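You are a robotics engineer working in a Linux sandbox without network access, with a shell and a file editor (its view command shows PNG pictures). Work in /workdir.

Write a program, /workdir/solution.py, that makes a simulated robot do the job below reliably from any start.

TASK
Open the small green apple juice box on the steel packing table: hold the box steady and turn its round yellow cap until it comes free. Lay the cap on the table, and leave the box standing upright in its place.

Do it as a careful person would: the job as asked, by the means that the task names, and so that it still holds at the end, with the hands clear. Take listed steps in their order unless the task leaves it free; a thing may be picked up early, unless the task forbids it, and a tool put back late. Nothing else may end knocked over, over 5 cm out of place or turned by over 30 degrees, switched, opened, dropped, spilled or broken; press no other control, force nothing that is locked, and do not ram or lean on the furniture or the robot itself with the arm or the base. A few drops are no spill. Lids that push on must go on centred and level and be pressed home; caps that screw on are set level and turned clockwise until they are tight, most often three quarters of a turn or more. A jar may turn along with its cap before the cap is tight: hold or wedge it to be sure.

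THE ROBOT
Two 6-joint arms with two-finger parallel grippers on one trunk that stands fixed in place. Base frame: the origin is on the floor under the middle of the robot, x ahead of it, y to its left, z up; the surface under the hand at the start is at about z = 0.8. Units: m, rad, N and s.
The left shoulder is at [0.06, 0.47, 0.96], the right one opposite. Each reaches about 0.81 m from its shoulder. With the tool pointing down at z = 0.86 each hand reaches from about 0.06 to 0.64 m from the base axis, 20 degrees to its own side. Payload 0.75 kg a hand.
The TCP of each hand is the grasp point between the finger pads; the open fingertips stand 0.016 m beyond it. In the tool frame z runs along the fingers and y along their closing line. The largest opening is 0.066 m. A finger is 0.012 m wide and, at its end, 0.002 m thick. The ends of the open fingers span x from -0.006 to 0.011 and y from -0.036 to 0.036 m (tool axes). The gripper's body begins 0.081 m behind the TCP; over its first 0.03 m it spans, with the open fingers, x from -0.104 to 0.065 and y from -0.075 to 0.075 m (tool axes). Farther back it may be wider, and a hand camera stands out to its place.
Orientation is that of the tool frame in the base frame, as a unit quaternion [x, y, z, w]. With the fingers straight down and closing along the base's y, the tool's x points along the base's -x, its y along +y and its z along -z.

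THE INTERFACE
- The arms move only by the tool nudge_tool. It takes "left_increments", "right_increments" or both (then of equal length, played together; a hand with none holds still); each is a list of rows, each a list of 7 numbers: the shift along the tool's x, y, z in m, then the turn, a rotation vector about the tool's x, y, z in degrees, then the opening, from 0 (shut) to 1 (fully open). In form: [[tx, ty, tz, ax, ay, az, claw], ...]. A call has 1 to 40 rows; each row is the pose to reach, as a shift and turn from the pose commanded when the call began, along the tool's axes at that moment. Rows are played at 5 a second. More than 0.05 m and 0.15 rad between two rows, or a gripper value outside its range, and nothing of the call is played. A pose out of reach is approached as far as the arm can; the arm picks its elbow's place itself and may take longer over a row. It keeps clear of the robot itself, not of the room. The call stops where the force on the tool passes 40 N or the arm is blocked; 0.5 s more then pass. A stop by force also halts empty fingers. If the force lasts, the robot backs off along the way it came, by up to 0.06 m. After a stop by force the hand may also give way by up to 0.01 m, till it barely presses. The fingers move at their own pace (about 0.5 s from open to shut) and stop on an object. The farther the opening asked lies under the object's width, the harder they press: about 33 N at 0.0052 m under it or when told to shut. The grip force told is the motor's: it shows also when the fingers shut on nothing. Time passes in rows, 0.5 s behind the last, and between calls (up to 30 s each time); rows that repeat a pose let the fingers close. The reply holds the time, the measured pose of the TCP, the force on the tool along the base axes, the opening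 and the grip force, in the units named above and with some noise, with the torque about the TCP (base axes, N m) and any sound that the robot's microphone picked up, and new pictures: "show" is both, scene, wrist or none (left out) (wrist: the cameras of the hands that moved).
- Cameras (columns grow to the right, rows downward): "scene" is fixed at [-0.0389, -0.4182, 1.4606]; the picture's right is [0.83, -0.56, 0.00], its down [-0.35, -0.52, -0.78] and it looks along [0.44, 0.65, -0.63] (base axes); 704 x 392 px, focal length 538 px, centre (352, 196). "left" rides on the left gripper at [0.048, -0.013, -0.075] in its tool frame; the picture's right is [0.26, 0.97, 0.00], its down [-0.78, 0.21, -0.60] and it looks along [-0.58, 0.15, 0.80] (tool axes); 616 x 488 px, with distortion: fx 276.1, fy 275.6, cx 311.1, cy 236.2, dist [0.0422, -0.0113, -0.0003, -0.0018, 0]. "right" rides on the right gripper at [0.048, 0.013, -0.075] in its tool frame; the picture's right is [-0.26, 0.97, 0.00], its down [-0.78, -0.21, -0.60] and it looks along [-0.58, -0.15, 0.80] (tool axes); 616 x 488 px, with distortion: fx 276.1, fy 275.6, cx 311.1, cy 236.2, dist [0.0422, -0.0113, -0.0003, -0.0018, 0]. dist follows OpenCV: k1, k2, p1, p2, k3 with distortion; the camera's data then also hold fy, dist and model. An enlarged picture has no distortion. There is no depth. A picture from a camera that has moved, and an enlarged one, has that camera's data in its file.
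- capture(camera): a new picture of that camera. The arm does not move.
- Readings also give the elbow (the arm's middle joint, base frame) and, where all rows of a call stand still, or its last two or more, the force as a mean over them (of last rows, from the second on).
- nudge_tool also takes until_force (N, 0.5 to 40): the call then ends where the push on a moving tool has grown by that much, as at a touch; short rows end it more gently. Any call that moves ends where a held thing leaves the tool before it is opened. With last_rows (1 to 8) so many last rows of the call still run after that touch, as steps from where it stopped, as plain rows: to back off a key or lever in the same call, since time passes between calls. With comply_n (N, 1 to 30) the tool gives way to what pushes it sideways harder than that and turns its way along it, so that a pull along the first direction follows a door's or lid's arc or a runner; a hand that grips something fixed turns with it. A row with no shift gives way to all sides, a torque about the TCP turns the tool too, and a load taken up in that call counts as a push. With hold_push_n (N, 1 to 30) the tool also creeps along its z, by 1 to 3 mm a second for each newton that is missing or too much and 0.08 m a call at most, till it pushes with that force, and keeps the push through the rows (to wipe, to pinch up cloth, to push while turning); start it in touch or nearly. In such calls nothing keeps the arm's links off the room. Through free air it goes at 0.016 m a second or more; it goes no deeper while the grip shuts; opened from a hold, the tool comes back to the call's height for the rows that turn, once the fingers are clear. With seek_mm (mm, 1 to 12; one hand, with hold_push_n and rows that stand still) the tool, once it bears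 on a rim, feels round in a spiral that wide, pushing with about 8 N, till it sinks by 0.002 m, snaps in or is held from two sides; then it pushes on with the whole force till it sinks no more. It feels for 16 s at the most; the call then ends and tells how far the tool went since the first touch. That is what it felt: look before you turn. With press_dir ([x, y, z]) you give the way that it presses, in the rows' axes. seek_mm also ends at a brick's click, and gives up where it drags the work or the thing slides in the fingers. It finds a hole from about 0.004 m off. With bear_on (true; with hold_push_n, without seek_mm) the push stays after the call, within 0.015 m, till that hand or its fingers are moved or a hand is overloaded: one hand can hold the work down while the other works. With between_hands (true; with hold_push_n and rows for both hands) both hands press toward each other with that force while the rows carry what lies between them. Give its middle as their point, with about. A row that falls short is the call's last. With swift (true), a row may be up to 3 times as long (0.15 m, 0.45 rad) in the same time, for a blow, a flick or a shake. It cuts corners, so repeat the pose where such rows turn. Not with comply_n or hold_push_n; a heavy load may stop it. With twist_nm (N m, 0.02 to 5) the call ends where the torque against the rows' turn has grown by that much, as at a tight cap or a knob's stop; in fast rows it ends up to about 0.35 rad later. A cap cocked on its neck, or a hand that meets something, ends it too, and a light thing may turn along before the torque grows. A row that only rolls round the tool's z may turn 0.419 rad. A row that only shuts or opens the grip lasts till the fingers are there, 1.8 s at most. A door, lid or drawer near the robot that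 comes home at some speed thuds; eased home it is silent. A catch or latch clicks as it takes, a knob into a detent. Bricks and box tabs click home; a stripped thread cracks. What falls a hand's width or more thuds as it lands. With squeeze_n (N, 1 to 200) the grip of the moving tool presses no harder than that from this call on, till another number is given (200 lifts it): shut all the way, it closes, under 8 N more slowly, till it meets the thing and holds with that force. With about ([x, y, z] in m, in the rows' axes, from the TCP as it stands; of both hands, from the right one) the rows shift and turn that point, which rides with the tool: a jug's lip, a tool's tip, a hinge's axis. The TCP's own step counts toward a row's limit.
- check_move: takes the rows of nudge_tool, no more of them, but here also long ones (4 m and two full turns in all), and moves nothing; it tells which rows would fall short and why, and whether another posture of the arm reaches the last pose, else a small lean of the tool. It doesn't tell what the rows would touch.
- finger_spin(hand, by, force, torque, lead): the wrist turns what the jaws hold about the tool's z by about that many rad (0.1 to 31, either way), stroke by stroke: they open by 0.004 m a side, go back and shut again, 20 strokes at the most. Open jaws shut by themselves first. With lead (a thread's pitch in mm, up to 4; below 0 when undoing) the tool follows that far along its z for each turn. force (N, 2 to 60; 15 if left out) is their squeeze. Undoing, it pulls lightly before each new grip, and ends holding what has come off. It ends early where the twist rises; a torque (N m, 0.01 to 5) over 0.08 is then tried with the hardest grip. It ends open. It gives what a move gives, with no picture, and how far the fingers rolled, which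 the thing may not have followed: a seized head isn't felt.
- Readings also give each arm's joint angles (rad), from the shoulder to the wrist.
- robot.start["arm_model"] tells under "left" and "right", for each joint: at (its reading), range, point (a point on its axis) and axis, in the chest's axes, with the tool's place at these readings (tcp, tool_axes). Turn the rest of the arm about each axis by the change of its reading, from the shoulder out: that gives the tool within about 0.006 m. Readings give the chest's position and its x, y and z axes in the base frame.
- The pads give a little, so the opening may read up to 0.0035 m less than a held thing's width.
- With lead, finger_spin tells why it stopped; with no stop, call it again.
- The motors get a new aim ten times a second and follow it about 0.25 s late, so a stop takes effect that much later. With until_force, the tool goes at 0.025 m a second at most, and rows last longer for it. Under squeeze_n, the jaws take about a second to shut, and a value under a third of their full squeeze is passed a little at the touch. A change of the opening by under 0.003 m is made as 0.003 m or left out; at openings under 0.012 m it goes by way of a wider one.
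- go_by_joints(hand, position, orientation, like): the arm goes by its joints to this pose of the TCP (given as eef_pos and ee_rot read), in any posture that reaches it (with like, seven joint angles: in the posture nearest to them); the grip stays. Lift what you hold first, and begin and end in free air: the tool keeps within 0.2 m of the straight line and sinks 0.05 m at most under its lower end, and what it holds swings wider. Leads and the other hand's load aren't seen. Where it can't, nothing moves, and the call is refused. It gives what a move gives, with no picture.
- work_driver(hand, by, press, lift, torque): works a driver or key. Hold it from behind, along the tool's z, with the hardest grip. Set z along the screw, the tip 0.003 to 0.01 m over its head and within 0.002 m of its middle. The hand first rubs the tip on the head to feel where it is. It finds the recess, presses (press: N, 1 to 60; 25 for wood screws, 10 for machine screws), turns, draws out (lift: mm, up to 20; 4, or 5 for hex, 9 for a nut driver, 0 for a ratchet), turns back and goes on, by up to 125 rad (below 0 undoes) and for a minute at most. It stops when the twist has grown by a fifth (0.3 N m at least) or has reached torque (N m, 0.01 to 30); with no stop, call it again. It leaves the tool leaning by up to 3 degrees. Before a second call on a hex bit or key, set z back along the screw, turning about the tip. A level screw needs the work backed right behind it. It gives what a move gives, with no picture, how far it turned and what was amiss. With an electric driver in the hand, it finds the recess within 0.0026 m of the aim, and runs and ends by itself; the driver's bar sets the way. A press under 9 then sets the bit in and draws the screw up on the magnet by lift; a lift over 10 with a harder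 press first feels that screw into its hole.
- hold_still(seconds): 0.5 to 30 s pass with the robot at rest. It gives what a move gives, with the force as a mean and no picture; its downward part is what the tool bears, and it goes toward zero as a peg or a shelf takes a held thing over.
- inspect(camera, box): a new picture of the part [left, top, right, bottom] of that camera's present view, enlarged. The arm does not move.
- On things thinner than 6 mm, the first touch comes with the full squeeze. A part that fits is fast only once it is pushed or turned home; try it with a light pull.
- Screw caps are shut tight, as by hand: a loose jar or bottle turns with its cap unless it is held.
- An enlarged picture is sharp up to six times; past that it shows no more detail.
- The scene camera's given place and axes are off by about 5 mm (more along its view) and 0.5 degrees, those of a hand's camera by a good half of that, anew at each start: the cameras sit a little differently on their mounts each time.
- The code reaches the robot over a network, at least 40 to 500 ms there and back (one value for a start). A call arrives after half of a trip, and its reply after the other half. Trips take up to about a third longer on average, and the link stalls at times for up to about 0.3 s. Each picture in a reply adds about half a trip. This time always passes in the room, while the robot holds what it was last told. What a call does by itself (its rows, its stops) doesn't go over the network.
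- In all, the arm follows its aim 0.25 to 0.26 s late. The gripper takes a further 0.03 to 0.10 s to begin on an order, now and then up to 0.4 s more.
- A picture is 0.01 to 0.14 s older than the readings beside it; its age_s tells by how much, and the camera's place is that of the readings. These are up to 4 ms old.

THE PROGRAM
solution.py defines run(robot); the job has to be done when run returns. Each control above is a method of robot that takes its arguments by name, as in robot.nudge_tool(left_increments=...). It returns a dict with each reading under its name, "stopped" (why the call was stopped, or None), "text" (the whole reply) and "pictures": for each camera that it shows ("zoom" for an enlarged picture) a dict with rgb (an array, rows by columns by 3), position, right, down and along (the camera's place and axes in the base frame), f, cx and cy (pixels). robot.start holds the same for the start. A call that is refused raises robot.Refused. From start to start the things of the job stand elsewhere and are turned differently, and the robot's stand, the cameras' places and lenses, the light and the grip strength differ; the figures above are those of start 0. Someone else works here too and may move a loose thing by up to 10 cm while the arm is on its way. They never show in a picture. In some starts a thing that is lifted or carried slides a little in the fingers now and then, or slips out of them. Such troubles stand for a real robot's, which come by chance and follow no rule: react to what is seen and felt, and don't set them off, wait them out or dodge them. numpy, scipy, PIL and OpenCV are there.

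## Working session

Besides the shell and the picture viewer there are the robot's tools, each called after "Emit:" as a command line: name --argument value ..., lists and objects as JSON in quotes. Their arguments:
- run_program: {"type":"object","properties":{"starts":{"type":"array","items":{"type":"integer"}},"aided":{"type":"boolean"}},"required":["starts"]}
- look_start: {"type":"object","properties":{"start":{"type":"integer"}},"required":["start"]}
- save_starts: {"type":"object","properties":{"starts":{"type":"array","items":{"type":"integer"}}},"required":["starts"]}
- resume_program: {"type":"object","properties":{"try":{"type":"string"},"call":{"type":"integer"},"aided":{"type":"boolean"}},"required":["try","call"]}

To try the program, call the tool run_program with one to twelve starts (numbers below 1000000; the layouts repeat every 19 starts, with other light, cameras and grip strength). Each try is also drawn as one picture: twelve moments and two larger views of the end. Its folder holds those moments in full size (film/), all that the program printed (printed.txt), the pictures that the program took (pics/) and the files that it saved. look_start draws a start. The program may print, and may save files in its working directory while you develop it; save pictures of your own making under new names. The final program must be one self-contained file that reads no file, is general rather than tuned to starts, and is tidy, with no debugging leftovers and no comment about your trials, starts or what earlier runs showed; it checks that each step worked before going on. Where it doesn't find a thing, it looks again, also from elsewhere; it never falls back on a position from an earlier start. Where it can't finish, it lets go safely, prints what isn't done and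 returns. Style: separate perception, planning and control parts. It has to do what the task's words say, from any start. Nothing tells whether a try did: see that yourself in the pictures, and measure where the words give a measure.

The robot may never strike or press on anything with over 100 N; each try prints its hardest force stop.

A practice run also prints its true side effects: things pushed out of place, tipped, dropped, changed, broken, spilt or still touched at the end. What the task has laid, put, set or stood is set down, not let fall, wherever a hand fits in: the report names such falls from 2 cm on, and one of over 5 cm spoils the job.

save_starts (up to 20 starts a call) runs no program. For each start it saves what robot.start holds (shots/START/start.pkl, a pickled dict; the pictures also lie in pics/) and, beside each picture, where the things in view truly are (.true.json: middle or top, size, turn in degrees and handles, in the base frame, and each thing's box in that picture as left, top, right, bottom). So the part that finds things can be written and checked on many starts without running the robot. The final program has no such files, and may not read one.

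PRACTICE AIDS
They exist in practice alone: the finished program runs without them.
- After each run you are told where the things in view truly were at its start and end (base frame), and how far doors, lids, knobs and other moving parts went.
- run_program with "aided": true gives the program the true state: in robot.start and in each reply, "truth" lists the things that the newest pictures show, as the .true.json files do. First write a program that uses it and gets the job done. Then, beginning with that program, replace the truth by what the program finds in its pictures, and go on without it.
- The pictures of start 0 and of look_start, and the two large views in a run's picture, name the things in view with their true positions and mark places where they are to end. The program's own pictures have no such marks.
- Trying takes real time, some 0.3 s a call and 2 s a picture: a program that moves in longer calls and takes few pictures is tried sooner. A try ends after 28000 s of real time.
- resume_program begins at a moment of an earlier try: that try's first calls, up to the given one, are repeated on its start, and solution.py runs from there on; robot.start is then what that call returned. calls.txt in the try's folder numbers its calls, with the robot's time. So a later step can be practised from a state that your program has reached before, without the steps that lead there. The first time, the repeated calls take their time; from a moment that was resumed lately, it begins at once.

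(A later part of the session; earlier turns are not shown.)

Emit:
run_program --starts '[710000,710001,710002,710003,710004,710005,710006,710007,710008,710009,710010,710011]'

```text
start 710000: the program ran to its end; ended at 123 s after 99 calls; force stops 0; side effects: none; picture: runs/054_start710000/film.png
truly, at the start (base frame, m): juice box middle [0.241, 0.058, 0.859], turned 73.0 degrees; lid middle [0.241, 0.058, 0.916], turned 73.0 degrees; tare key middle [0.517, 0.27, 0.841], slid to -0.0 (shut 0.0, open 0.002); marker pen middle [0.472, 0.35, 0.809], turned -90.0 degrees; void slip middle [0.51, -0.07, 0.8], its own corners [[0.468, -0.01, 0.8], [0.477, -0.135, 0.8], [0.552, -0.13, 0.8], [0.543, -0.005, 0.8]], 100% lying open; label roll middle [0.58, -0.05, 0.838], turned -90.0 degrees; rubber stamp middle [0.51, 0.17, 0.839], turned -90.0 degrees; packing slip middle [0.52, 0.07, 0.8], turned -90.0 degrees; parcel scale middle [0.638, 0.35, 0.826], turned -90.0 degrees; nut bag middle [0.6, -0.23, 0.815]; long parcel carton right flap middle [0.397, 0.711, 1.049], turned to 0.0 degrees (shut 90.0, open -10.0); print key middle [0.677, 0.055, 0.89], slid to -0.0 (shut 0.0, open 0.002); ink pad middle [0.715, -0.085, 0.808], turned -90.0 degrees; label printer middle [0.727, 0.09, 0.844], turned -90.0 degrees
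truly, at the end (base frame, m): juice box middle [0.241, 0.061, 0.859], turned 76.0 degrees; marker pen middle [0.472, 0.35, 0.809], turned -90.0 degrees; void slip middle [0.51, -0.07, 0.8], its own corners [[0.468, -0.01, 0.8], [0.477, -0.135, 0.8], [0.552, -0.13, 0.8], [0.543, -0.005, 0.8]], 100% lying open; lid middle [0.393, 0.204, 0.805], turned 80.0 degrees; label roll middle [0.58, -0.05, 0.838], turned -90.0 degrees; packing slip middle [0.52, 0.07, 0.8], turned -90.0 degrees; rubber stamp middle [0.51, 0.17, 0.839], turned -90.0 degrees; parcel scale middle [0.638, 0.35, 0.826], turned -90.0 degrees; nut bag middle [0.6, -0.23, 0.815]; long parcel carton right flap middle [0.397, 0.711, 1.049], turned to 0.0 degrees (shut 90.0, open -10.0); print key middle [0.677, 0.055, 0.89], slid to -0.0 (shut 0.0, open 0.002); ink pad middle [0.715, -0.085, 0.808], turned -90.0 degrees; label printer middle [0.727, 0.09, 0.844], turned -90.0 degrees
truly, parts that move: tare key slides from 0 (shut) to 2 (open) mm: -0 at the start, -0 to -0 on the way, -0 at the end; long parcel carton right flap turns from 90 (shut) to -10 (open) degrees: 0 at the start, 0 to 0 on the way, 0 at the end; print key slides from 0 (shut) to 2 (open) mm: -0 at the start, -0 to -0 on the way, -0 at the end; printer lid turns from 0 (shut) to 100 (open) degrees: -0 at the start, -0 to -0 on the way, -0 at the end
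Done: the box stands open in its place and its cap lies on the table.

start 710001: the program ran to its end; ended at 114 s after 89 calls; force stops 0; side effects: none; picture: runs/054_start710001/film.png
truly, at the start (base frame, m): juice box middle [0.371, -0.053, 0.859], turned 110.0 degrees; lid middle [0.371, -0.053, 0.916], turned 110.0 degrees; rubber stamp middle [0.51, 0.17, 0.839], turned -90.0 degrees; packing slip middle [0.52, 0.07, 0.8], turned -90.0 degrees; void slip middle [0.51, -0.07, 0.8], its own corners [[0.468, -0.01, 0.8], [0.477, -0.135, 0.8], [0.552, -0.13, 0.8], [0.543, -0.005, 0.8]], 100% lying open; nut bag middle [0.6, -0.23, 0.815]; tare key middle [0.517, 0.27, 0.841], slid to -0.0 (shut 0.0, open 0.002); label roll middle [0.58, -0.05, 0.838], turned -90.0 degrees; marker pen middle [0.472, 0.35, 0.809], turned -90.0 degrees; print key middle [0.677, 0.055, 0.89], slid to -0.0 (shut 0.0, open 0.002); tape gun roll middle [0.575, -0.54, 0.888], turned to -0.0 degrees (shut 0.0, open 360.0)
truly, at the end (base frame, m): juice box middle [0.376, -0.055, 0.859], turned 107.0 degrees; lid middle [0.348, -0.189, 0.805], turned -19.0 degrees; rubber stamp middle [0.51, 0.17, 0.839], turned -90.0 degrees; packing slip middle [0.52, 0.07, 0.8], turned -90.0 degrees; void slip middle [0.51, -0.07, 0.8], its own corners [[0.468, -0.01, 0.8], [0.477, -0.135, 0.8], [0.552, -0.13, 0.8], [0.543, -0.005, 0.8]], 100% lying open; tare key middle [0.517, 0.27, 0.841], slid to -0.0 (shut 0.0, open 0.002); label roll middle [0.58, -0.05, 0.838], turned -90.0 degrees; nut bag middle [0.6, -0.23, 0.815]; marker pen middle [0.472, 0.35, 0.809], turned -90.0 degrees; print key middle [0.677, 0.055, 0.89], slid to -0.0 (shut 0.0, open 0.002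); tape gun roll middle [0.575, -0.54, 0.888], turned to -0.0 degrees (shut 0.0, open 360.0)
truly, parts that move: tare key slides from 0 (shut) to 2 (open) mm: -0 at the start, -0 to -0 on the way, -0 at the end; print key slides from 0 (shut) to 2 (open) mm: -0 at the start, -0 to -0 on the way, -0 at the end; tape gun roll turns from 0 (shut) to 360 (open) degrees: -0 at the start, -0 to -0 on the way, -0 at the end; tape gun roller turns from 0 (shut) to 360 (open) degrees: 0 at the start, 0 to 0 on the way, 0 at the end; printer lid turns from 0 (shut) to 100 (open) degrees: -0 at the start, -0 to -0 on the way, -0 at the end
Done: the box stands open in its place and its cap lies on the table.

start 710002: the program ran to its end; ended at 113 s after 91 calls; force stops 0; side effects: none; picture: runs/054_start710002/film.png
truly, at the start (base frame, m): juice box middle [0.424, 0.099, 0.859], turned -36.0 degrees; lid middle [0.424, 0.099, 0.916], turned -36.0 degrees; marker pen middle [0.522, 0.3, 0.809], turned -90.0 degrees; tare key middle [0.567, 0.22, 0.841], slid to -0.0 (shut 0.0, open 0.002); long parcel carton right flap middle [0.447, 0.661, 1.049], turned to 0.0 degrees (shut 90.0, open -10.0); parcel scale middle [0.688, 0.3, 0.826], turned -90.0 degrees; void slip middle [0.56, -0.12, 0.8], its own corners [[0.518, -0.06, 0.8], [0.527, -0.185, 0.8], [0.602, -0.18, 0.8], [0.593, -0.055, 0.8]], 100% lying open; packing slip middle [0.57, 0.02, 0.8], turned -90.0 degrees; long parcel carton front flap middle [0.329, 0.74, 1.047], turned to -10.0 degrees (shut 90.0, open -10.0); label roll middle [0.63, -0.1, 0.838], turned -90.0 degrees; long parcel carton back flap middle [0.548, 0.758, 1.048], turned to -7.0 degrees (shut 90.0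, open -10.0)
truly, at the end (base frame, m): juice box middle [0.424, 0.103, 0.859], turned -35.0 degrees; lid middle [0.391, 0.247, 0.805], turned -11.0 degrees; marker pen middle [0.522, 0.3, 0.809], turned -90.0 degrees; tare key middle [0.567, 0.22, 0.841], slid to -0.0 (shut 0.0, open 0.002); long parcel carton right flap middle [0.447, 0.661, 1.049], turned to 0.0 degrees (shut 90.0, open -10.0); rubber stamp middle [0.56, 0.12, 0.839], turned -90.0 degrees; void slip middle [0.56, -0.12, 0.8], its own corners [[0.518, -0.06, 0.8], [0.527, -0.185, 0.8], [0.602, -0.18, 0.8], [0.593, -0.055, 0.8]], 100% lying open; parcel scale middle [0.688, 0.3, 0.826], turned -90.0 degrees; packing slip middle [0.57, 0.02, 0.8], turned -90.0 degrees; long parcel carton front flap middle [0.329, 0.74, 1.047], turned to -10.0 degrees (shut 90.0, open -10.0); label roll middle [0.63, -0.1, 0.838], turned -90.0 degrees; long parcel carton back flap middle [0.548, 0.758, 1.048], turned to -7.0 degrees (shut 90.0, open -10.0)
truly, parts that move: tare key slides from 0 (shut) to 2 (open) mm: -0 at the start, -0 to -0 on the way, -0 at the end; long parcel carton right flap turns from 90 (shut) to -10 (open) degrees: 0 at the start, 0 to 0 on the way, 0 at the end; long parcel carton front flap turns from 90 (shut) to -10 (open) degrees: -10 at the start, -10 to -10 on the way, -10 at the end; long parcel carton back flap turns from 90 (shut) to -10 (open) degrees: -7 at the start, -7 to -7 on the way, -7 at the end; print key slides from 0 (shut) to 2 (open) mm: -0 at the start, -0 to -0 on the way, -0 at the end; printer lid turns from 0 (shut) to 100 (open) degrees: -0 at the start, -0 to -0 on the way, -0 at the end
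Done: the box stands open in its place and its cap lies on the table.

start 710003: the program ran to its end; ended at 148 s after 97 calls; force stops 0; side effects: none; picture: runs/054_start710003/film.png
truly, at the start (base frame, m): juice box middle [0.429, -0.131, 0.859], turned -53.0 degrees; lid middle [0.429, -0.131, 0.916], turned -53.0 degrees; rubber stamp middle [0.51, 0.07, 0.839], turned -90.0 degrees; packing slip middle [0.52, -0.03, 0.8], turned -90.0 degrees; tare key middle [0.517, 0.17, 0.841], slid to -0.0 (shut 0.0, open 0.002); void slip middle [0.51, -0.17, 0.8], its own corners [[0.468, -0.11, 0.8], [0.477, -0.235, 0.8], [0.552, -0.23, 0.8], [0.543, -0.105, 0.8]], 100% lying open; marker pen middle [0.472, 0.25, 0.809], turned -90.0 degrees; label roll middle [0.58, -0.15, 0.838], turned -90.0 degrees; print key middle [0.677, -0.045, 0.89], slid to -0.0 (shut 0.0, open 0.002); nut bag middle [0.6, -0.33, 0.815]; tape gun roll middle [0.575, -0.64, 0.888], turned to -0.0 degrees (shut 0.0, open 360.0); label printer middle [0.727, -0.01, 0.844], turned -90.0 degrees; parcel scale middle [0.638, 0.25, 0.826], turned -90.0 degrees; printer lid middle [0.763, -0.01, 0.903], turned to -0.0 degrees (shut 0.0, open 100.0); label roll middle [0.762, -0.01, 0.847], turned -90.0 degrees; sealer arm middle [0.78, -0.428, 0.917], turned to -22.0 degrees (shut -22.0, open 1.0)
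truly, at the end (base frame, m): juice box middle [0.434, -0.136, 0.859], turned -53.0 degrees; rubber stamp middle [0.51, 0.07, 0.839], turned -90.0 degrees; packing slip middle [0.52, -0.03, 0.8], turned -90.0 degrees; tare key middle [0.517, 0.17, 0.841], slid to -0.0 (shut 0.0, open 0.002); void slip middle [0.51, -0.17, 0.8], its own corners [[0.468, -0.11, 0.8], [0.477, -0.235, 0.8], [0.552, -0.23, 0.8], [0.543, -0.105, 0.8]], 100% lying open; lid middle [0.393, -0.282, 0.805], turned 155.0 degrees; marker pen middle [0.472, 0.25, 0.809], turned -90.0 degrees; label roll middle [0.58, -0.15, 0.838], turned -90.0 degrees; print key middle [0.677, -0.045, 0.89], slid to -0.0 (shut 0.0, open 0.002); nut bag middle [0.6, -0.33, 0.815]; label printer middle [0.727, -0.01, 0.844], turned -90.0 degrees; tape gun roll middle [0.575, -0.64, 0.888], turned to -0.0 degrees (shut 0.0, open 360.0); parcel scale middle [0.638, 0.25, 0.826], turned -90.0 degrees; printer lid middle [0.763, -0.01, 0.903], turned to -0.0 degrees (shut 0.0, open 100.0); tape gun roller middle [0.518, -0.64, 0.812], turned to 0.0 degrees (shut 0.0, open 360.0); label roll middle [0.762, -0.01, 0.847], turned -90.0 degrees
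truly, parts that move: tare key slides from 0 (shut) to 2 (open) mm: -0 at the start, -0 to -0 on the way, -0 at the end; print key slides from 0 (shut) to 2 (open) mm: -0 at the start, -0 to -0 on the way, -0 at the end; tape gun roll turns from 0 (shut) to 360 (open) degrees: -0 at the start, -0 to -0 on the way, -0 at the end; printer lid turns from 0 (shut) to 100 (open) degrees: -0 at the start, -0 to -0 on the way, -0 at the end; sealer arm turns from -22 (shut) to 1 (open) degrees: -22 at the start, -22 to -22 on the way, -22 at the end; tape gun roller turns from 0 (shut) to 360 (open) degrees: 0 at the start, 0 to 0 on the way, 0 at the end
Done: the box stands open in its place and its cap lies on the table.

start 710004: the program ran to its end; ended at 127 s after 97 calls; force stops 0; side effects: none; picture: runs/054_start710004/film.png
truly, at the start (base frame, m): juice box middle [0.391, 0.129, 0.859], turned 70.0 degrees; lid middle [0.391, 0.129, 0.916], turned 70.0 degrees; void slip middle [0.51, -0.07, 0.8], its own corners [[0.468, -0.01, 0.8], [0.477, -0.135, 0.8], [0.552, -0.13, 0.8], [0.543, -0.005, 0.8]], 100% lying open; packing slip middle [0.52, 0.07, 0.8], turned -90.0 degrees; label roll middle [0.58, -0.05, 0.838], turned -90.0 degrees; rubber stamp middle [0.51, 0.17, 0.839], turned -90.0 degrees; tare key middle [0.517, 0.27, 0.841], slid to -0.0 (shut 0.0, open 0.002); marker pen middle [0.472, 0.35, 0.809], turned -90.0 degrees; print key middle [0.677, 0.055, 0.89], slid to -0.0 (shut 0.0, open 0.002); nut bag middle [0.6, -0.23, 0.815]; ink pad middle [0.715, -0.085, 0.808], turned -90.0 degrees; label printer middle [0.727, 0.09, 0.844], turned -90.0 degrees; parcel scale middle [0.638, 0.35, 0.826], turned -90.0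 degrees; printer lid middle [0.763, 0.09, 0.903], turned to -0.0 degrees (shut 0.0, open 100.0)
truly, at the end (base frame, m): juice box middle [0.392, 0.132, 0.859], turned 74.0 degrees; void slip middle [0.51, -0.07, 0.8], its own corners [[0.468, -0.01, 0.8], [0.477, -0.135, 0.8], [0.552, -0.13, 0.8], [0.543, -0.005, 0.8]], 100% lying open; packing slip middle [0.52, 0.07, 0.8], turned -90.0 degrees; label roll middle [0.58, -0.05, 0.838], turned -90.0 degrees; lid middle [0.349, 0.276, 0.805], turned 89.0 degrees; rubber stamp middle [0.51, 0.17, 0.839], turned -90.0 degrees; tare key middle [0.517, 0.27, 0.841], slid to -0.0 (shut 0.0, open 0.002); marker pen middle [0.472, 0.35, 0.809], turned -90.0 degrees; print key middle [0.677, 0.055, 0.89], slid to -0.0 (shut 0.0, open 0.002); nut bag middle [0.6, -0.23, 0.815]; ink pad middle [0.715, -0.085, 0.808], turned -90.0 degrees; label printer middle [0.727, 0.09, 0.844], turned -90.0 degrees; parcel scale middle [0.638, 0.35, 0.826], turned -90.0 degrees; printer lid middle [0.763, 0.09, 0.903], turned to -0.0 degrees (shut 0.0, open 100.0)
truly, parts that move: tare key slides from 0 (shut) to 2 (open) mm: -0 at the start, -0 to -0 on the way, -0 at the end; print key slides from 0 (shut) to 2 (open) mm: -0 at the start, -0 to -0 on the way, -0 at the end; printer lid turns from 0 (shut) to 100 (open) degrees: -0 at the start, -0 to -0 on the way, -0 at the end; long parcel carton right flap turns from 90 (shut) to -10 (open) degrees: 0 at the start, 0 to 0 on the way, 0 at the end
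Done: the box stands open in its place and its cap lies on the table.

start 710005: the program ran to its end; ended at 99 s after 85 calls; force stops 0; side effects: none; picture: runs/054_start710005/film.png
truly, at the start (base frame, m): juice box middle [0.338, -0.115, 0.859], turned -137.0 degrees; lid middle [0.338, -0.115, 0.916], turned -137.0 degrees; rubber stamp middle [0.51, 0.07, 0.839], turned -90.0 degrees; packing slip middle [0.52, -0.03, 0.8], turned -90.0 degrees; tare key middle [0.517, 0.17, 0.841], slid to -0.0 (shut 0.0, open 0.002); void slip middle [0.51, -0.17, 0.8], its own corners [[0.468, -0.11, 0.8], [0.477, -0.235, 0.8], [0.552, -0.23, 0.8], [0.543, -0.105, 0.8]], 100% lying open; marker pen middle [0.472, 0.25, 0.809], turned -90.0 degrees; label roll middle [0.58, -0.15, 0.838], turned -90.0 degrees; print key middle [0.677, -0.045, 0.89], slid to -0.0 (shut 0.0, open 0.002); nut bag middle [0.6, -0.33, 0.815]; tape gun roll middle [0.575, -0.64, 0.888], turned to -0.0 degrees (shut 0.0, open 360.0); label printer middle [0.727, -0.01, 0.844], turned -90.0 degrees; tape gun roller middle [0.518, -0.64, 0.812], turned to 0.0 degrees (shut 0.0, open 360.0); parcel scale middle [0.638, 0.25, 0.826], turned -90.0 degrees; printer lid middle [0.763, -0.01, 0.903], turned to -0.0 degrees (shut 0.0, open 100.0); label roll middle [0.762, -0.01, 0.847], turned -90.0 degrees
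truly, at the end (base frame, m): juice box middle [0.339, -0.118, 0.859], turned -139.0 degrees; rubber stamp middle [0.51, 0.07, 0.839], turned -90.0 degrees; packing slip middle [0.52, -0.03, 0.8], turned -90.0 degrees; tare key middle [0.517, 0.17, 0.841], slid to -0.0 (shut 0.0, open 0.002); lid middle [0.353, -0.262, 0.805], turned 60.0 degrees; void slip middle [0.51, -0.17, 0.8], its own corners [[0.468, -0.11, 0.8], [0.477, -0.235, 0.8], [0.552, -0.23, 0.8], [0.543, -0.105, 0.8]], 100% lying open; marker pen middle [0.472, 0.25, 0.809], turned -90.0 degrees; label roll middle [0.58, -0.15, 0.838], turned -90.0 degrees; print key middle [0.677, -0.045, 0.89], slid to -0.0 (shut 0.0, open 0.002); nut bag middle [0.6, -0.33, 0.815]; label printer middle [0.727, -0.01, 0.844], turned -90.0 degrees; tape gun roll middle [0.575, -0.64, 0.888], turned to -0.0 degrees (shut 0.0, open 360.0); parcel scale middle [0.638, 0.25, 0.826], turned -90.0 degrees; tape gun roller middle [0.518, -0.64, 0.812], turned to 0.0 degrees (shut 0.0, open 360.0); printer lid middle [0.763, -0.01, 0.903], turned to -0.0 degrees (shut 0.0, open 100.0); label roll middle [0.762, -0.01, 0.847], turned -90.0 degrees
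truly, parts that move: tare key slides from 0 (shut) to 2 (open) mm: -0 at the start, -0 to -0 on the way, -0 at the end; print key slides from 0 (shut) to 2 (open) mm: -0 at the start, -0 to -0 on the way, -0 at the end; tape gun roll turns from 0 (shut) to 360 (open) degrees: -0 at the start, -0 to -0 on the way, -0 at the end; tape gun roller turns from 0 (shut) to 360 (open) degrees: 0 at the start, 0 to 0 on the way, 0 at the end; printer lid turns from 0 (shut) to 100 (open) degrees: -0 at the start, -0 to -0 on the way, -0 at the end
Done: the box stands open in its place and its cap lies on the table.

start 710006: the program ran to its end; ended at 109 s after 83 calls; force stops 0; side effects: none; picture: runs/054_start710006/film.png
truly, at the start (base frame, m): juice box middle [0.37, -0.074, 0.859], turned -5.0 degrees; lid middle [0.37, -0.074, 0.916], turned -5.0 degrees; void slip middle [0.51, -0.17, 0.8], its own corners [[0.468, -0.11, 0.8], [0.477, -0.235, 0.8], [0.552, -0.23, 0.8], [0.543, -0.105, 0.8]], 100% lying open; label roll middle [0.58, -0.15, 0.838], turned -90.0 degrees; rubber stamp middle [0.51, 0.07, 0.839], turned -90.0 degrees; tare key middle [0.517, 0.17, 0.841], slid to -0.0 (shut 0.0, open 0.002); nut bag middle [0.6, -0.33, 0.815]; packing slip middle [0.52, -0.03, 0.8], turned -90.0 degrees; marker pen middle [0.472, 0.25, 0.809], turned -90.0 degrees; print key middle [0.677, -0.045, 0.89], slid to -0.0 (shut 0.0, open 0.002); ink pad middle [0.715, -0.185, 0.808], turned -90.0 degrees
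truly, at the end (base frame, m): juice box middle [0.374, -0.077, 0.859], turned -5.0 degrees; lid middle [0.349, -0.217, 0.805], turned -116.0 degrees; void slip middle [0.51, -0.17, 0.8], its own corners [[0.468, -0.11, 0.8], [0.477, -0.235, 0.8], [0.552, -0.23, 0.8], [0.543, -0.105, 0.8]], 100% lying open; label roll middle [0.58, -0.15, 0.838], turned -90.0 degrees; rubber stamp middle [0.51, 0.07, 0.839], turned -90.0 degrees; nut bag middle [0.6, -0.33, 0.815]; packing slip middle [0.52, -0.03, 0.8], turned -90.0 degrees; ink pad middle [0.715, -0.185, 0.808], turned -90.0 degrees
truly, parts that move: tare key slides from 0 (shut) to 2 (open) mm: -0 at the start, -0 to -0 on the way, -0 at the end; print key slides from 0 (shut) to 2 (open) mm: -0 at the start, -0 to -0 on the way, -0 at the end; printer lid turns from 0 (shut) to 100 (open) degrees: -0 at the start, -0 to -0 on the way, -0 at the end
Done: the box stands open in its place and its cap lies on the table.

start 710007: the program ran to its end; ended at 108 s after 90 calls; force stops 0; side effects: none; picture: runs/054_start710007/film.png
truly, at the start (base frame, m): juice box middle [0.445, -0.107, 0.859], turned 45.0 degrees; lid middle [0.445, -0.107, 0.916], turned 45.0 degrees; rubber stamp middle [0.56, 0.12, 0.839], turned -90.0 degrees; tare key middle [0.567, 0.22, 0.841], slid to -0.0 (shut 0.0, open 0.002); packing slip middle [0.57, 0.02, 0.8], turned -90.0 degrees; marker pen middle [0.522, 0.3, 0.809], turned -90.0 degrees; void slip middle [0.56, -0.12, 0.8], its own corners [[0.518, -0.06, 0.8], [0.527, -0.185, 0.8], [0.602, -0.18, 0.8], [0.593, -0.055, 0.8]], 100% lying open; label roll middle [0.63, -0.1, 0.838], turned -90.0 degrees; nut bag middle [0.65, -0.28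, 0.815]; print key middle [0.727, 0.005, 0.89], slid to -0.0 (shut 0.0, open 0.002)
truly, at the end (base frame, m): juice box middle [0.447, -0.109, 0.859], turned 43.0 degrees; lid middle [0.357, -0.244, 0.805], turned -117.0 degrees; rubber stamp middle [0.56, 0.12, 0.839], turned -90.0 degrees; tare key middle [0.567, 0.22, 0.841], slid to -0.0 (shut 0.0, open 0.002); packing slip middle [0.57, 0.02, 0.8], turned -90.0 degrees; marker pen middle [0.522, 0.3, 0.809], turned -90.0 degrees; void slip middle [0.56, -0.12, 0.8], its own corners [[0.518, -0.06, 0.8], [0.527, -0.185, 0.8], [0.602, -0.18, 0.8], [0.593, -0.055, 0.8]], 100% lying open; label roll middle [0.63, -0.1, 0.838], turned -90.0 degrees; print key middle [0.727, 0.005, 0.89], slid to -0.0 (shut 0.0, open 0.002); nut bag middle [0.65, -0.28, 0.815]
truly, parts that move: tare key slides from 0 (shut) to 2 (open) mm: -0 at the start, -0 to -0 on the way, -0 at the end; print key slides from 0 (shut) to 2 (open) mm: -0 at the start, -0 to -0 on the way, -0 at the end; printer lid turns from 0 (shut) to 100 (open) degrees: -0 at the start, -0 to -0 on the way, -0 at the end; tape gun roller turns from 0 (shut) to 360 (open) degrees: 0 at the start, 0 to 0 on the way, 0 at the end; tape gun roll turns from 0 (shut) to 360 (open) degrees: -0 at the start, -0 to -0 on the way, -0 at the end
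Done: the box stands open in its place and its cap lies on the table.

start 710008: the program ran to its end; ended at 103 s after 84 calls; force stops 0; side effects: none; picture: runs/054_start710008/film.png
truly, at the start (base frame, m): juice box middle [0.333, -0.132, 0.859], turned 176.0 degrees; lid middle [0.333, -0.132, 0.916], turned 176.0 degrees; rubber stamp middle [0.51, 0.07, 0.839], turned -90.0 degrees; tare key middle [0.517, 0.17, 0.841], slid to -0.0 (shut 0.0, open 0.002); nut bag middle [0.6, -0.33, 0.815]; packing slip middle [0.52, -0.03, 0.8], turned -90.0 degrees; void slip middle [0.51, -0.17, 0.8], its own corners [[0.468, -0.11, 0.8], [0.477, -0.235, 0.8], [0.552, -0.23, 0.8], [0.543, -0.105, 0.8]], 100% lying open; marker pen middle [0.472, 0.25, 0.809], turned -90.0 degrees; tape gun roll middle [0.575, -0.64, 0.888], turned to -0.0 degrees (shut 0.0, open 360.0); label roll middle [0.58, -0.15, 0.838], turned -90.0 degrees; tape gun roller middle [0.518, -0.64, 0.812], turned to 0.0 degrees (shut 0.0, open 360.0); print key middle [0.677, -0.045, 0.89], slid to -0.0 (shut 0.0, open 0.002); tape gun middle [0.616, -0.64, 0.85], turned 0.0 degrees; sealer arm middle [0.78, -0.428, 0.917], turned to -22.0 degrees (shut -22.0, open 1.0); ink pad middle [0.715, -0.185, 0.808], turned -90.0 degrees
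truly, at the end (base frame, m): juice box middle [0.338, -0.134, 0.859], turned 176.0 degrees; lid middle [0.389, -0.287, 0.805], turned 54.0 degrees; nut bag middle [0.6, -0.33, 0.815]; packing slip middle [0.52, -0.03, 0.8], turned -90.0 degrees; void slip middle [0.51, -0.17, 0.8], its own corners [[0.468, -0.11, 0.8], [0.477, -0.235, 0.8], [0.552, -0.23, 0.8], [0.543, -0.105, 0.8]], 100% lying open; tape gun roll middle [0.575, -0.64, 0.888], turned to -0.0 degrees (shut 0.0, open 360.0); label roll middle [0.58, -0.15, 0.838], turned -90.0 degrees; tape gun roller middle [0.518, -0.64, 0.812], turned to 0.0 degrees (shut 0.0, open 360.0); print key middle [0.677, -0.045, 0.89], slid to -0.0 (shut 0.0, open 0.002); sealer arm middle [0.78, -0.428, 0.917], turned to -22.0 degrees (shut -22.0, open 1.0); tape gun middle [0.616, -0.64, 0.85], turned 0.0 degrees
truly, parts that move: tare key slides from 0 (shut) to 2 (open) mm: -0 at the start, -0 to -0 on the way, -0 at the end; tape gun roll turns from 0 (shut) to 360 (open) degrees: -0 at the start, -0 to -0 on the way, -0 at the end; tape gun roller turns from 0 (shut) to 360 (open) degrees: 0 at the start, 0 to 0 on the way, 0 at the end; print key slides from 0 (shut) to 2 (open) mm: -0 at the start, -0 to -0 on the way, -0 at the end; sealer arm turns from -22 (shut) to 1 (open) degrees: -22 at the start, -22 to -22 on the way, -22 at the end; printer lid turns from 0 (shut) to 100 (open) degrees: -0 at the start, -0 to -0 on the way, -0 at the end; sealer timer dial turns from -90 (shut) to 90 (open) degrees: 30 at the start, 30 to 30 on the way, 30 at the end
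Done: the box stands open in its place and its cap lies on the table.

start 710009: the program ran to its end; ended at 123 s after 92 calls; force stops 0; side effects: none; picture: runs/054_start710009/film.png
truly, at the start (base frame, m): juice box middle [0.432, 0.06, 0.859], turned -106.0 degrees; lid middle [0.432, 0.06, 0.916], turned -106.0 degrees; tare key middle [0.517, 0.22, 0.841], slid to -0.0 (shut 0.0, open 0.002); void slip middle [0.51, -0.12, 0.8], its own corners [[0.468, -0.06, 0.8], [0.477, -0.185, 0.8], [0.552, -0.18, 0.8], [0.543, -0.055, 0.8]], 100% lying open; marker pen middle [0.472, 0.3, 0.809], turned -90.0 degrees; rubber stamp middle [0.51, 0.12, 0.839], turned -90.0 degrees; label roll middle [0.58, -0.1, 0.838], turned -90.0 degrees; packing slip middle [0.52, 0.02, 0.8], turned -90.0 degrees
truly, at the end (base frame, m): juice box middle [0.432, 0.06, 0.859], turned -103.0 degrees; lid middle [0.349, 0.205, 0.805], turned -89.0 degrees; void slip middle [0.51, -0.12, 0.8], its own corners [[0.468, -0.06, 0.8], [0.477, -0.185, 0.8], [0.552, -0.18, 0.8], [0.543, -0.055, 0.8]], 100% lying open; tare key middle [0.517, 0.22, 0.841], slid to -0.0 (shut 0.0, open 0.002); marker pen middle [0.472, 0.3, 0.809], turned -90.0 degrees; label roll middle [0.58, -0.1, 0.838], turned -90.0 degrees; packing slip middle [0.52, 0.02, 0.8], turned -90.0 degrees; rubber stamp middle [0.51, 0.12, 0.839], turned -90.0 degrees
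truly, parts that move: tare key slides from 0 (shut) to 2 (open) mm: -0 at the start, -0 to -0 on the way, -0 at the end; print key slides from 0 (shut) to 2 (open) mm: -0 at the start, -0 to -0 on the way, -0 at the end; printer lid turns from 0 (shut) to 100 (open) degrees: -0 at the start, -0 to -0 on the way, -0 at the end
Done: the box stands open in its place and its cap lies on the table.

start 710010: the program ran to its end; ended at 111 s after 88 calls; force stops 0; side effects: none; picture: runs/054_start710010/film.png
truly, at the start (base frame, m): juice box middle [0.39, -0.03, 0.859], turned -54.0 degrees; lid middle [0.39, -0.03, 0.916], turned -54.0 degrees; rubber stamp middle [0.51, 0.17, 0.839], turned -90.0 degrees; packing slip middle [0.52, 0.07, 0.8], turned -90.0 degrees; tare key middle [0.517, 0.27, 0.841], slid to -0.0 (shut 0.0, open 0.002); void slip middle [0.51, -0.07, 0.8], its own corners [[0.468, -0.01, 0.8], [0.477, -0.135, 0.8], [0.552, -0.13, 0.8], [0.543, -0.005, 0.8]], 100% lying open; label roll middle [0.58, -0.05, 0.838], turned -90.0 degrees; print key middle [0.677, 0.055, 0.89], slid to -0.0 (shut 0.0, open 0.002); marker pen middle [0.472, 0.35, 0.809], turned -90.0 degrees; label printer middle [0.727, 0.09, 0.844], turned -90.0 degrees; printer lid middle [0.763, 0.09, 0.903], turned to -0.0 degrees (shut 0.0, open 100.0); ink pad middle [0.715, -0.085, 0.808], turned -90.0 degrees; parcel scale middle [0.638, 0.35, 0.826], turned -90.0 degrees
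truly, at the end (base frame, m): juice box middle [0.387, -0.03, 0.859], turned -54.0 degrees; rubber stamp middle [0.51, 0.17, 0.839], turned -90.0 degrees; packing slip middle [0.52, 0.07, 0.8], turned -90.0 degrees; tare key middle [0.517, 0.27, 0.841], slid to -0.0 (shut 0.0, open 0.002); void slip middle [0.51, -0.07, 0.8], its own corners [[0.468, -0.01, 0.8], [0.477, -0.135, 0.8], [0.552, -0.13, 0.8], [0.543, -0.005, 0.8]], 100% lying open; lid middle [0.348, -0.177, 0.805], turned 148.0 degrees; label roll middle [0.58, -0.05, 0.838], turned -90.0 degrees; print key middle [0.677, 0.055, 0.89], slid to -0.0 (shut 0.0, open 0.002); marker pen middle [0.472, 0.35, 0.809], turned -90.0 degrees; label printer middle [0.727, 0.09, 0.844], turned -90.0 degrees; printer lid middle [0.763, 0.09, 0.903], turned to -0.0 degrees (shut 0.0, open 100.0); ink pad middle [0.715, -0.085, 0.808], turned -90.0 degrees; parcel scale middle [0.638, 0.35, 0.826], turned -90.0 degrees
truly, parts that move: tare key slides from 0 (shut) to 2 (open) mm: -0 at the start, -0 to -0 on the way, -0 at the end; print key slides from 0 (shut) to 2 (open) mm: -0 at the start, -0 to -0 on the way, -0 at the end; printer lid turns from 0 (shut) to 100 (open) degrees: -0 at the start, -0 to -0 on the way, -0 at the end; tape gun roller turns from 0 (shut) to 360 (open) degrees: 0 at the start, 0 to 0 on the way, 0 at the end; tape gun roll turns from 0 (shut) to 360 (open) degrees: -0 at the start, -0 to -0 on the way, -0 at the end
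Done: the box stands open in its place and its cap lies on the table.

start 710011: the program ran to its end; ended at 102 s after 89 calls; force stops 0; side effects: none; picture: runs/054_start710011/film.png
truly, at the start (base frame, m): juice box middle [0.319, -0.011, 0.859], turned -63.0 degrees; lid middle [0.319, -0.011, 0.916], turned -63.0 degrees; void slip middle [0.51, -0.17, 0.8], its own corners [[0.468, -0.11, 0.8], [0.477, -0.235, 0.8], [0.552, -0.23, 0.8], [0.543, -0.105, 0.8]], 100% lying open; packing slip middle [0.52, -0.03, 0.8], turned -90.0 degrees; label roll middle [0.58, -0.15, 0.838], turned -90.0 degrees; rubber stamp middle [0.51, 0.07, 0.839], turned -90.0 degrees; tare key middle [0.517, 0.17, 0.841], slid to -0.0 (shut 0.0, open 0.002); marker pen middle [0.472, 0.25, 0.809], turned -90.0 degrees; print key middle [0.677, -0.045, 0.89], slid to -0.0 (shut 0.0, open 0.002); nut bag middle [0.6, -0.33, 0.815]; ink pad middle [0.715, -0.185, 0.808], turned -90.0 degrees; label printer middle [0.727, -0.01, 0.844], turned -90.0 degrees
truly, at the end (base frame, m): juice box middle [0.321, -0.014, 0.859], turned -65.0 degrees; lid middle [0.35, -0.137, 0.805], turned 168.0 degrees; void slip middle [0.51, -0.17, 0.8], its own corners [[0.468, -0.11, 0.8], [0.477, -0.235, 0.8], [0.552, -0.23, 0.8], [0.543, -0.105, 0.8]], 100% lying open; packing slip middle [0.52, -0.03, 0.8], turned -90.0 degrees; label roll middle [0.58, -0.15, 0.838], turned -90.0 degrees; rubber stamp middle [0.51, 0.07, 0.839], turned -90.0 degrees; tare key middle [0.517, 0.17, 0.841], slid to -0.0 (shut 0.0, open 0.002); marker pen middle [0.472, 0.25, 0.809], turned -90.0 degrees; print key middle [0.677, -0.045, 0.89], slid to -0.0 (shut 0.0, open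 0.002); nut bag middle [0.6, -0.33, 0.815]; ink pad middle [0.715, -0.185, 0.808], turned -90.0 degrees; label printer middle [0.727, -0.01, 0.844], turned -90.0 degrees
truly, parts that move: tare key slides from 0 (shut) to 2 (open) mm: -0 at the start, -0 to -0 on the way, -0 at the end; print key slides from 0 (shut) to 2 (open) mm: -0 at the start, -0 to -0 on the way, -0 at the end; printer lid turns from 0 (shut) to 100 (open) degrees: -0 at the start, -0 to -0 on the way, -0 at the end
Done: the box stands open in its place and its cap lies on the table.
```

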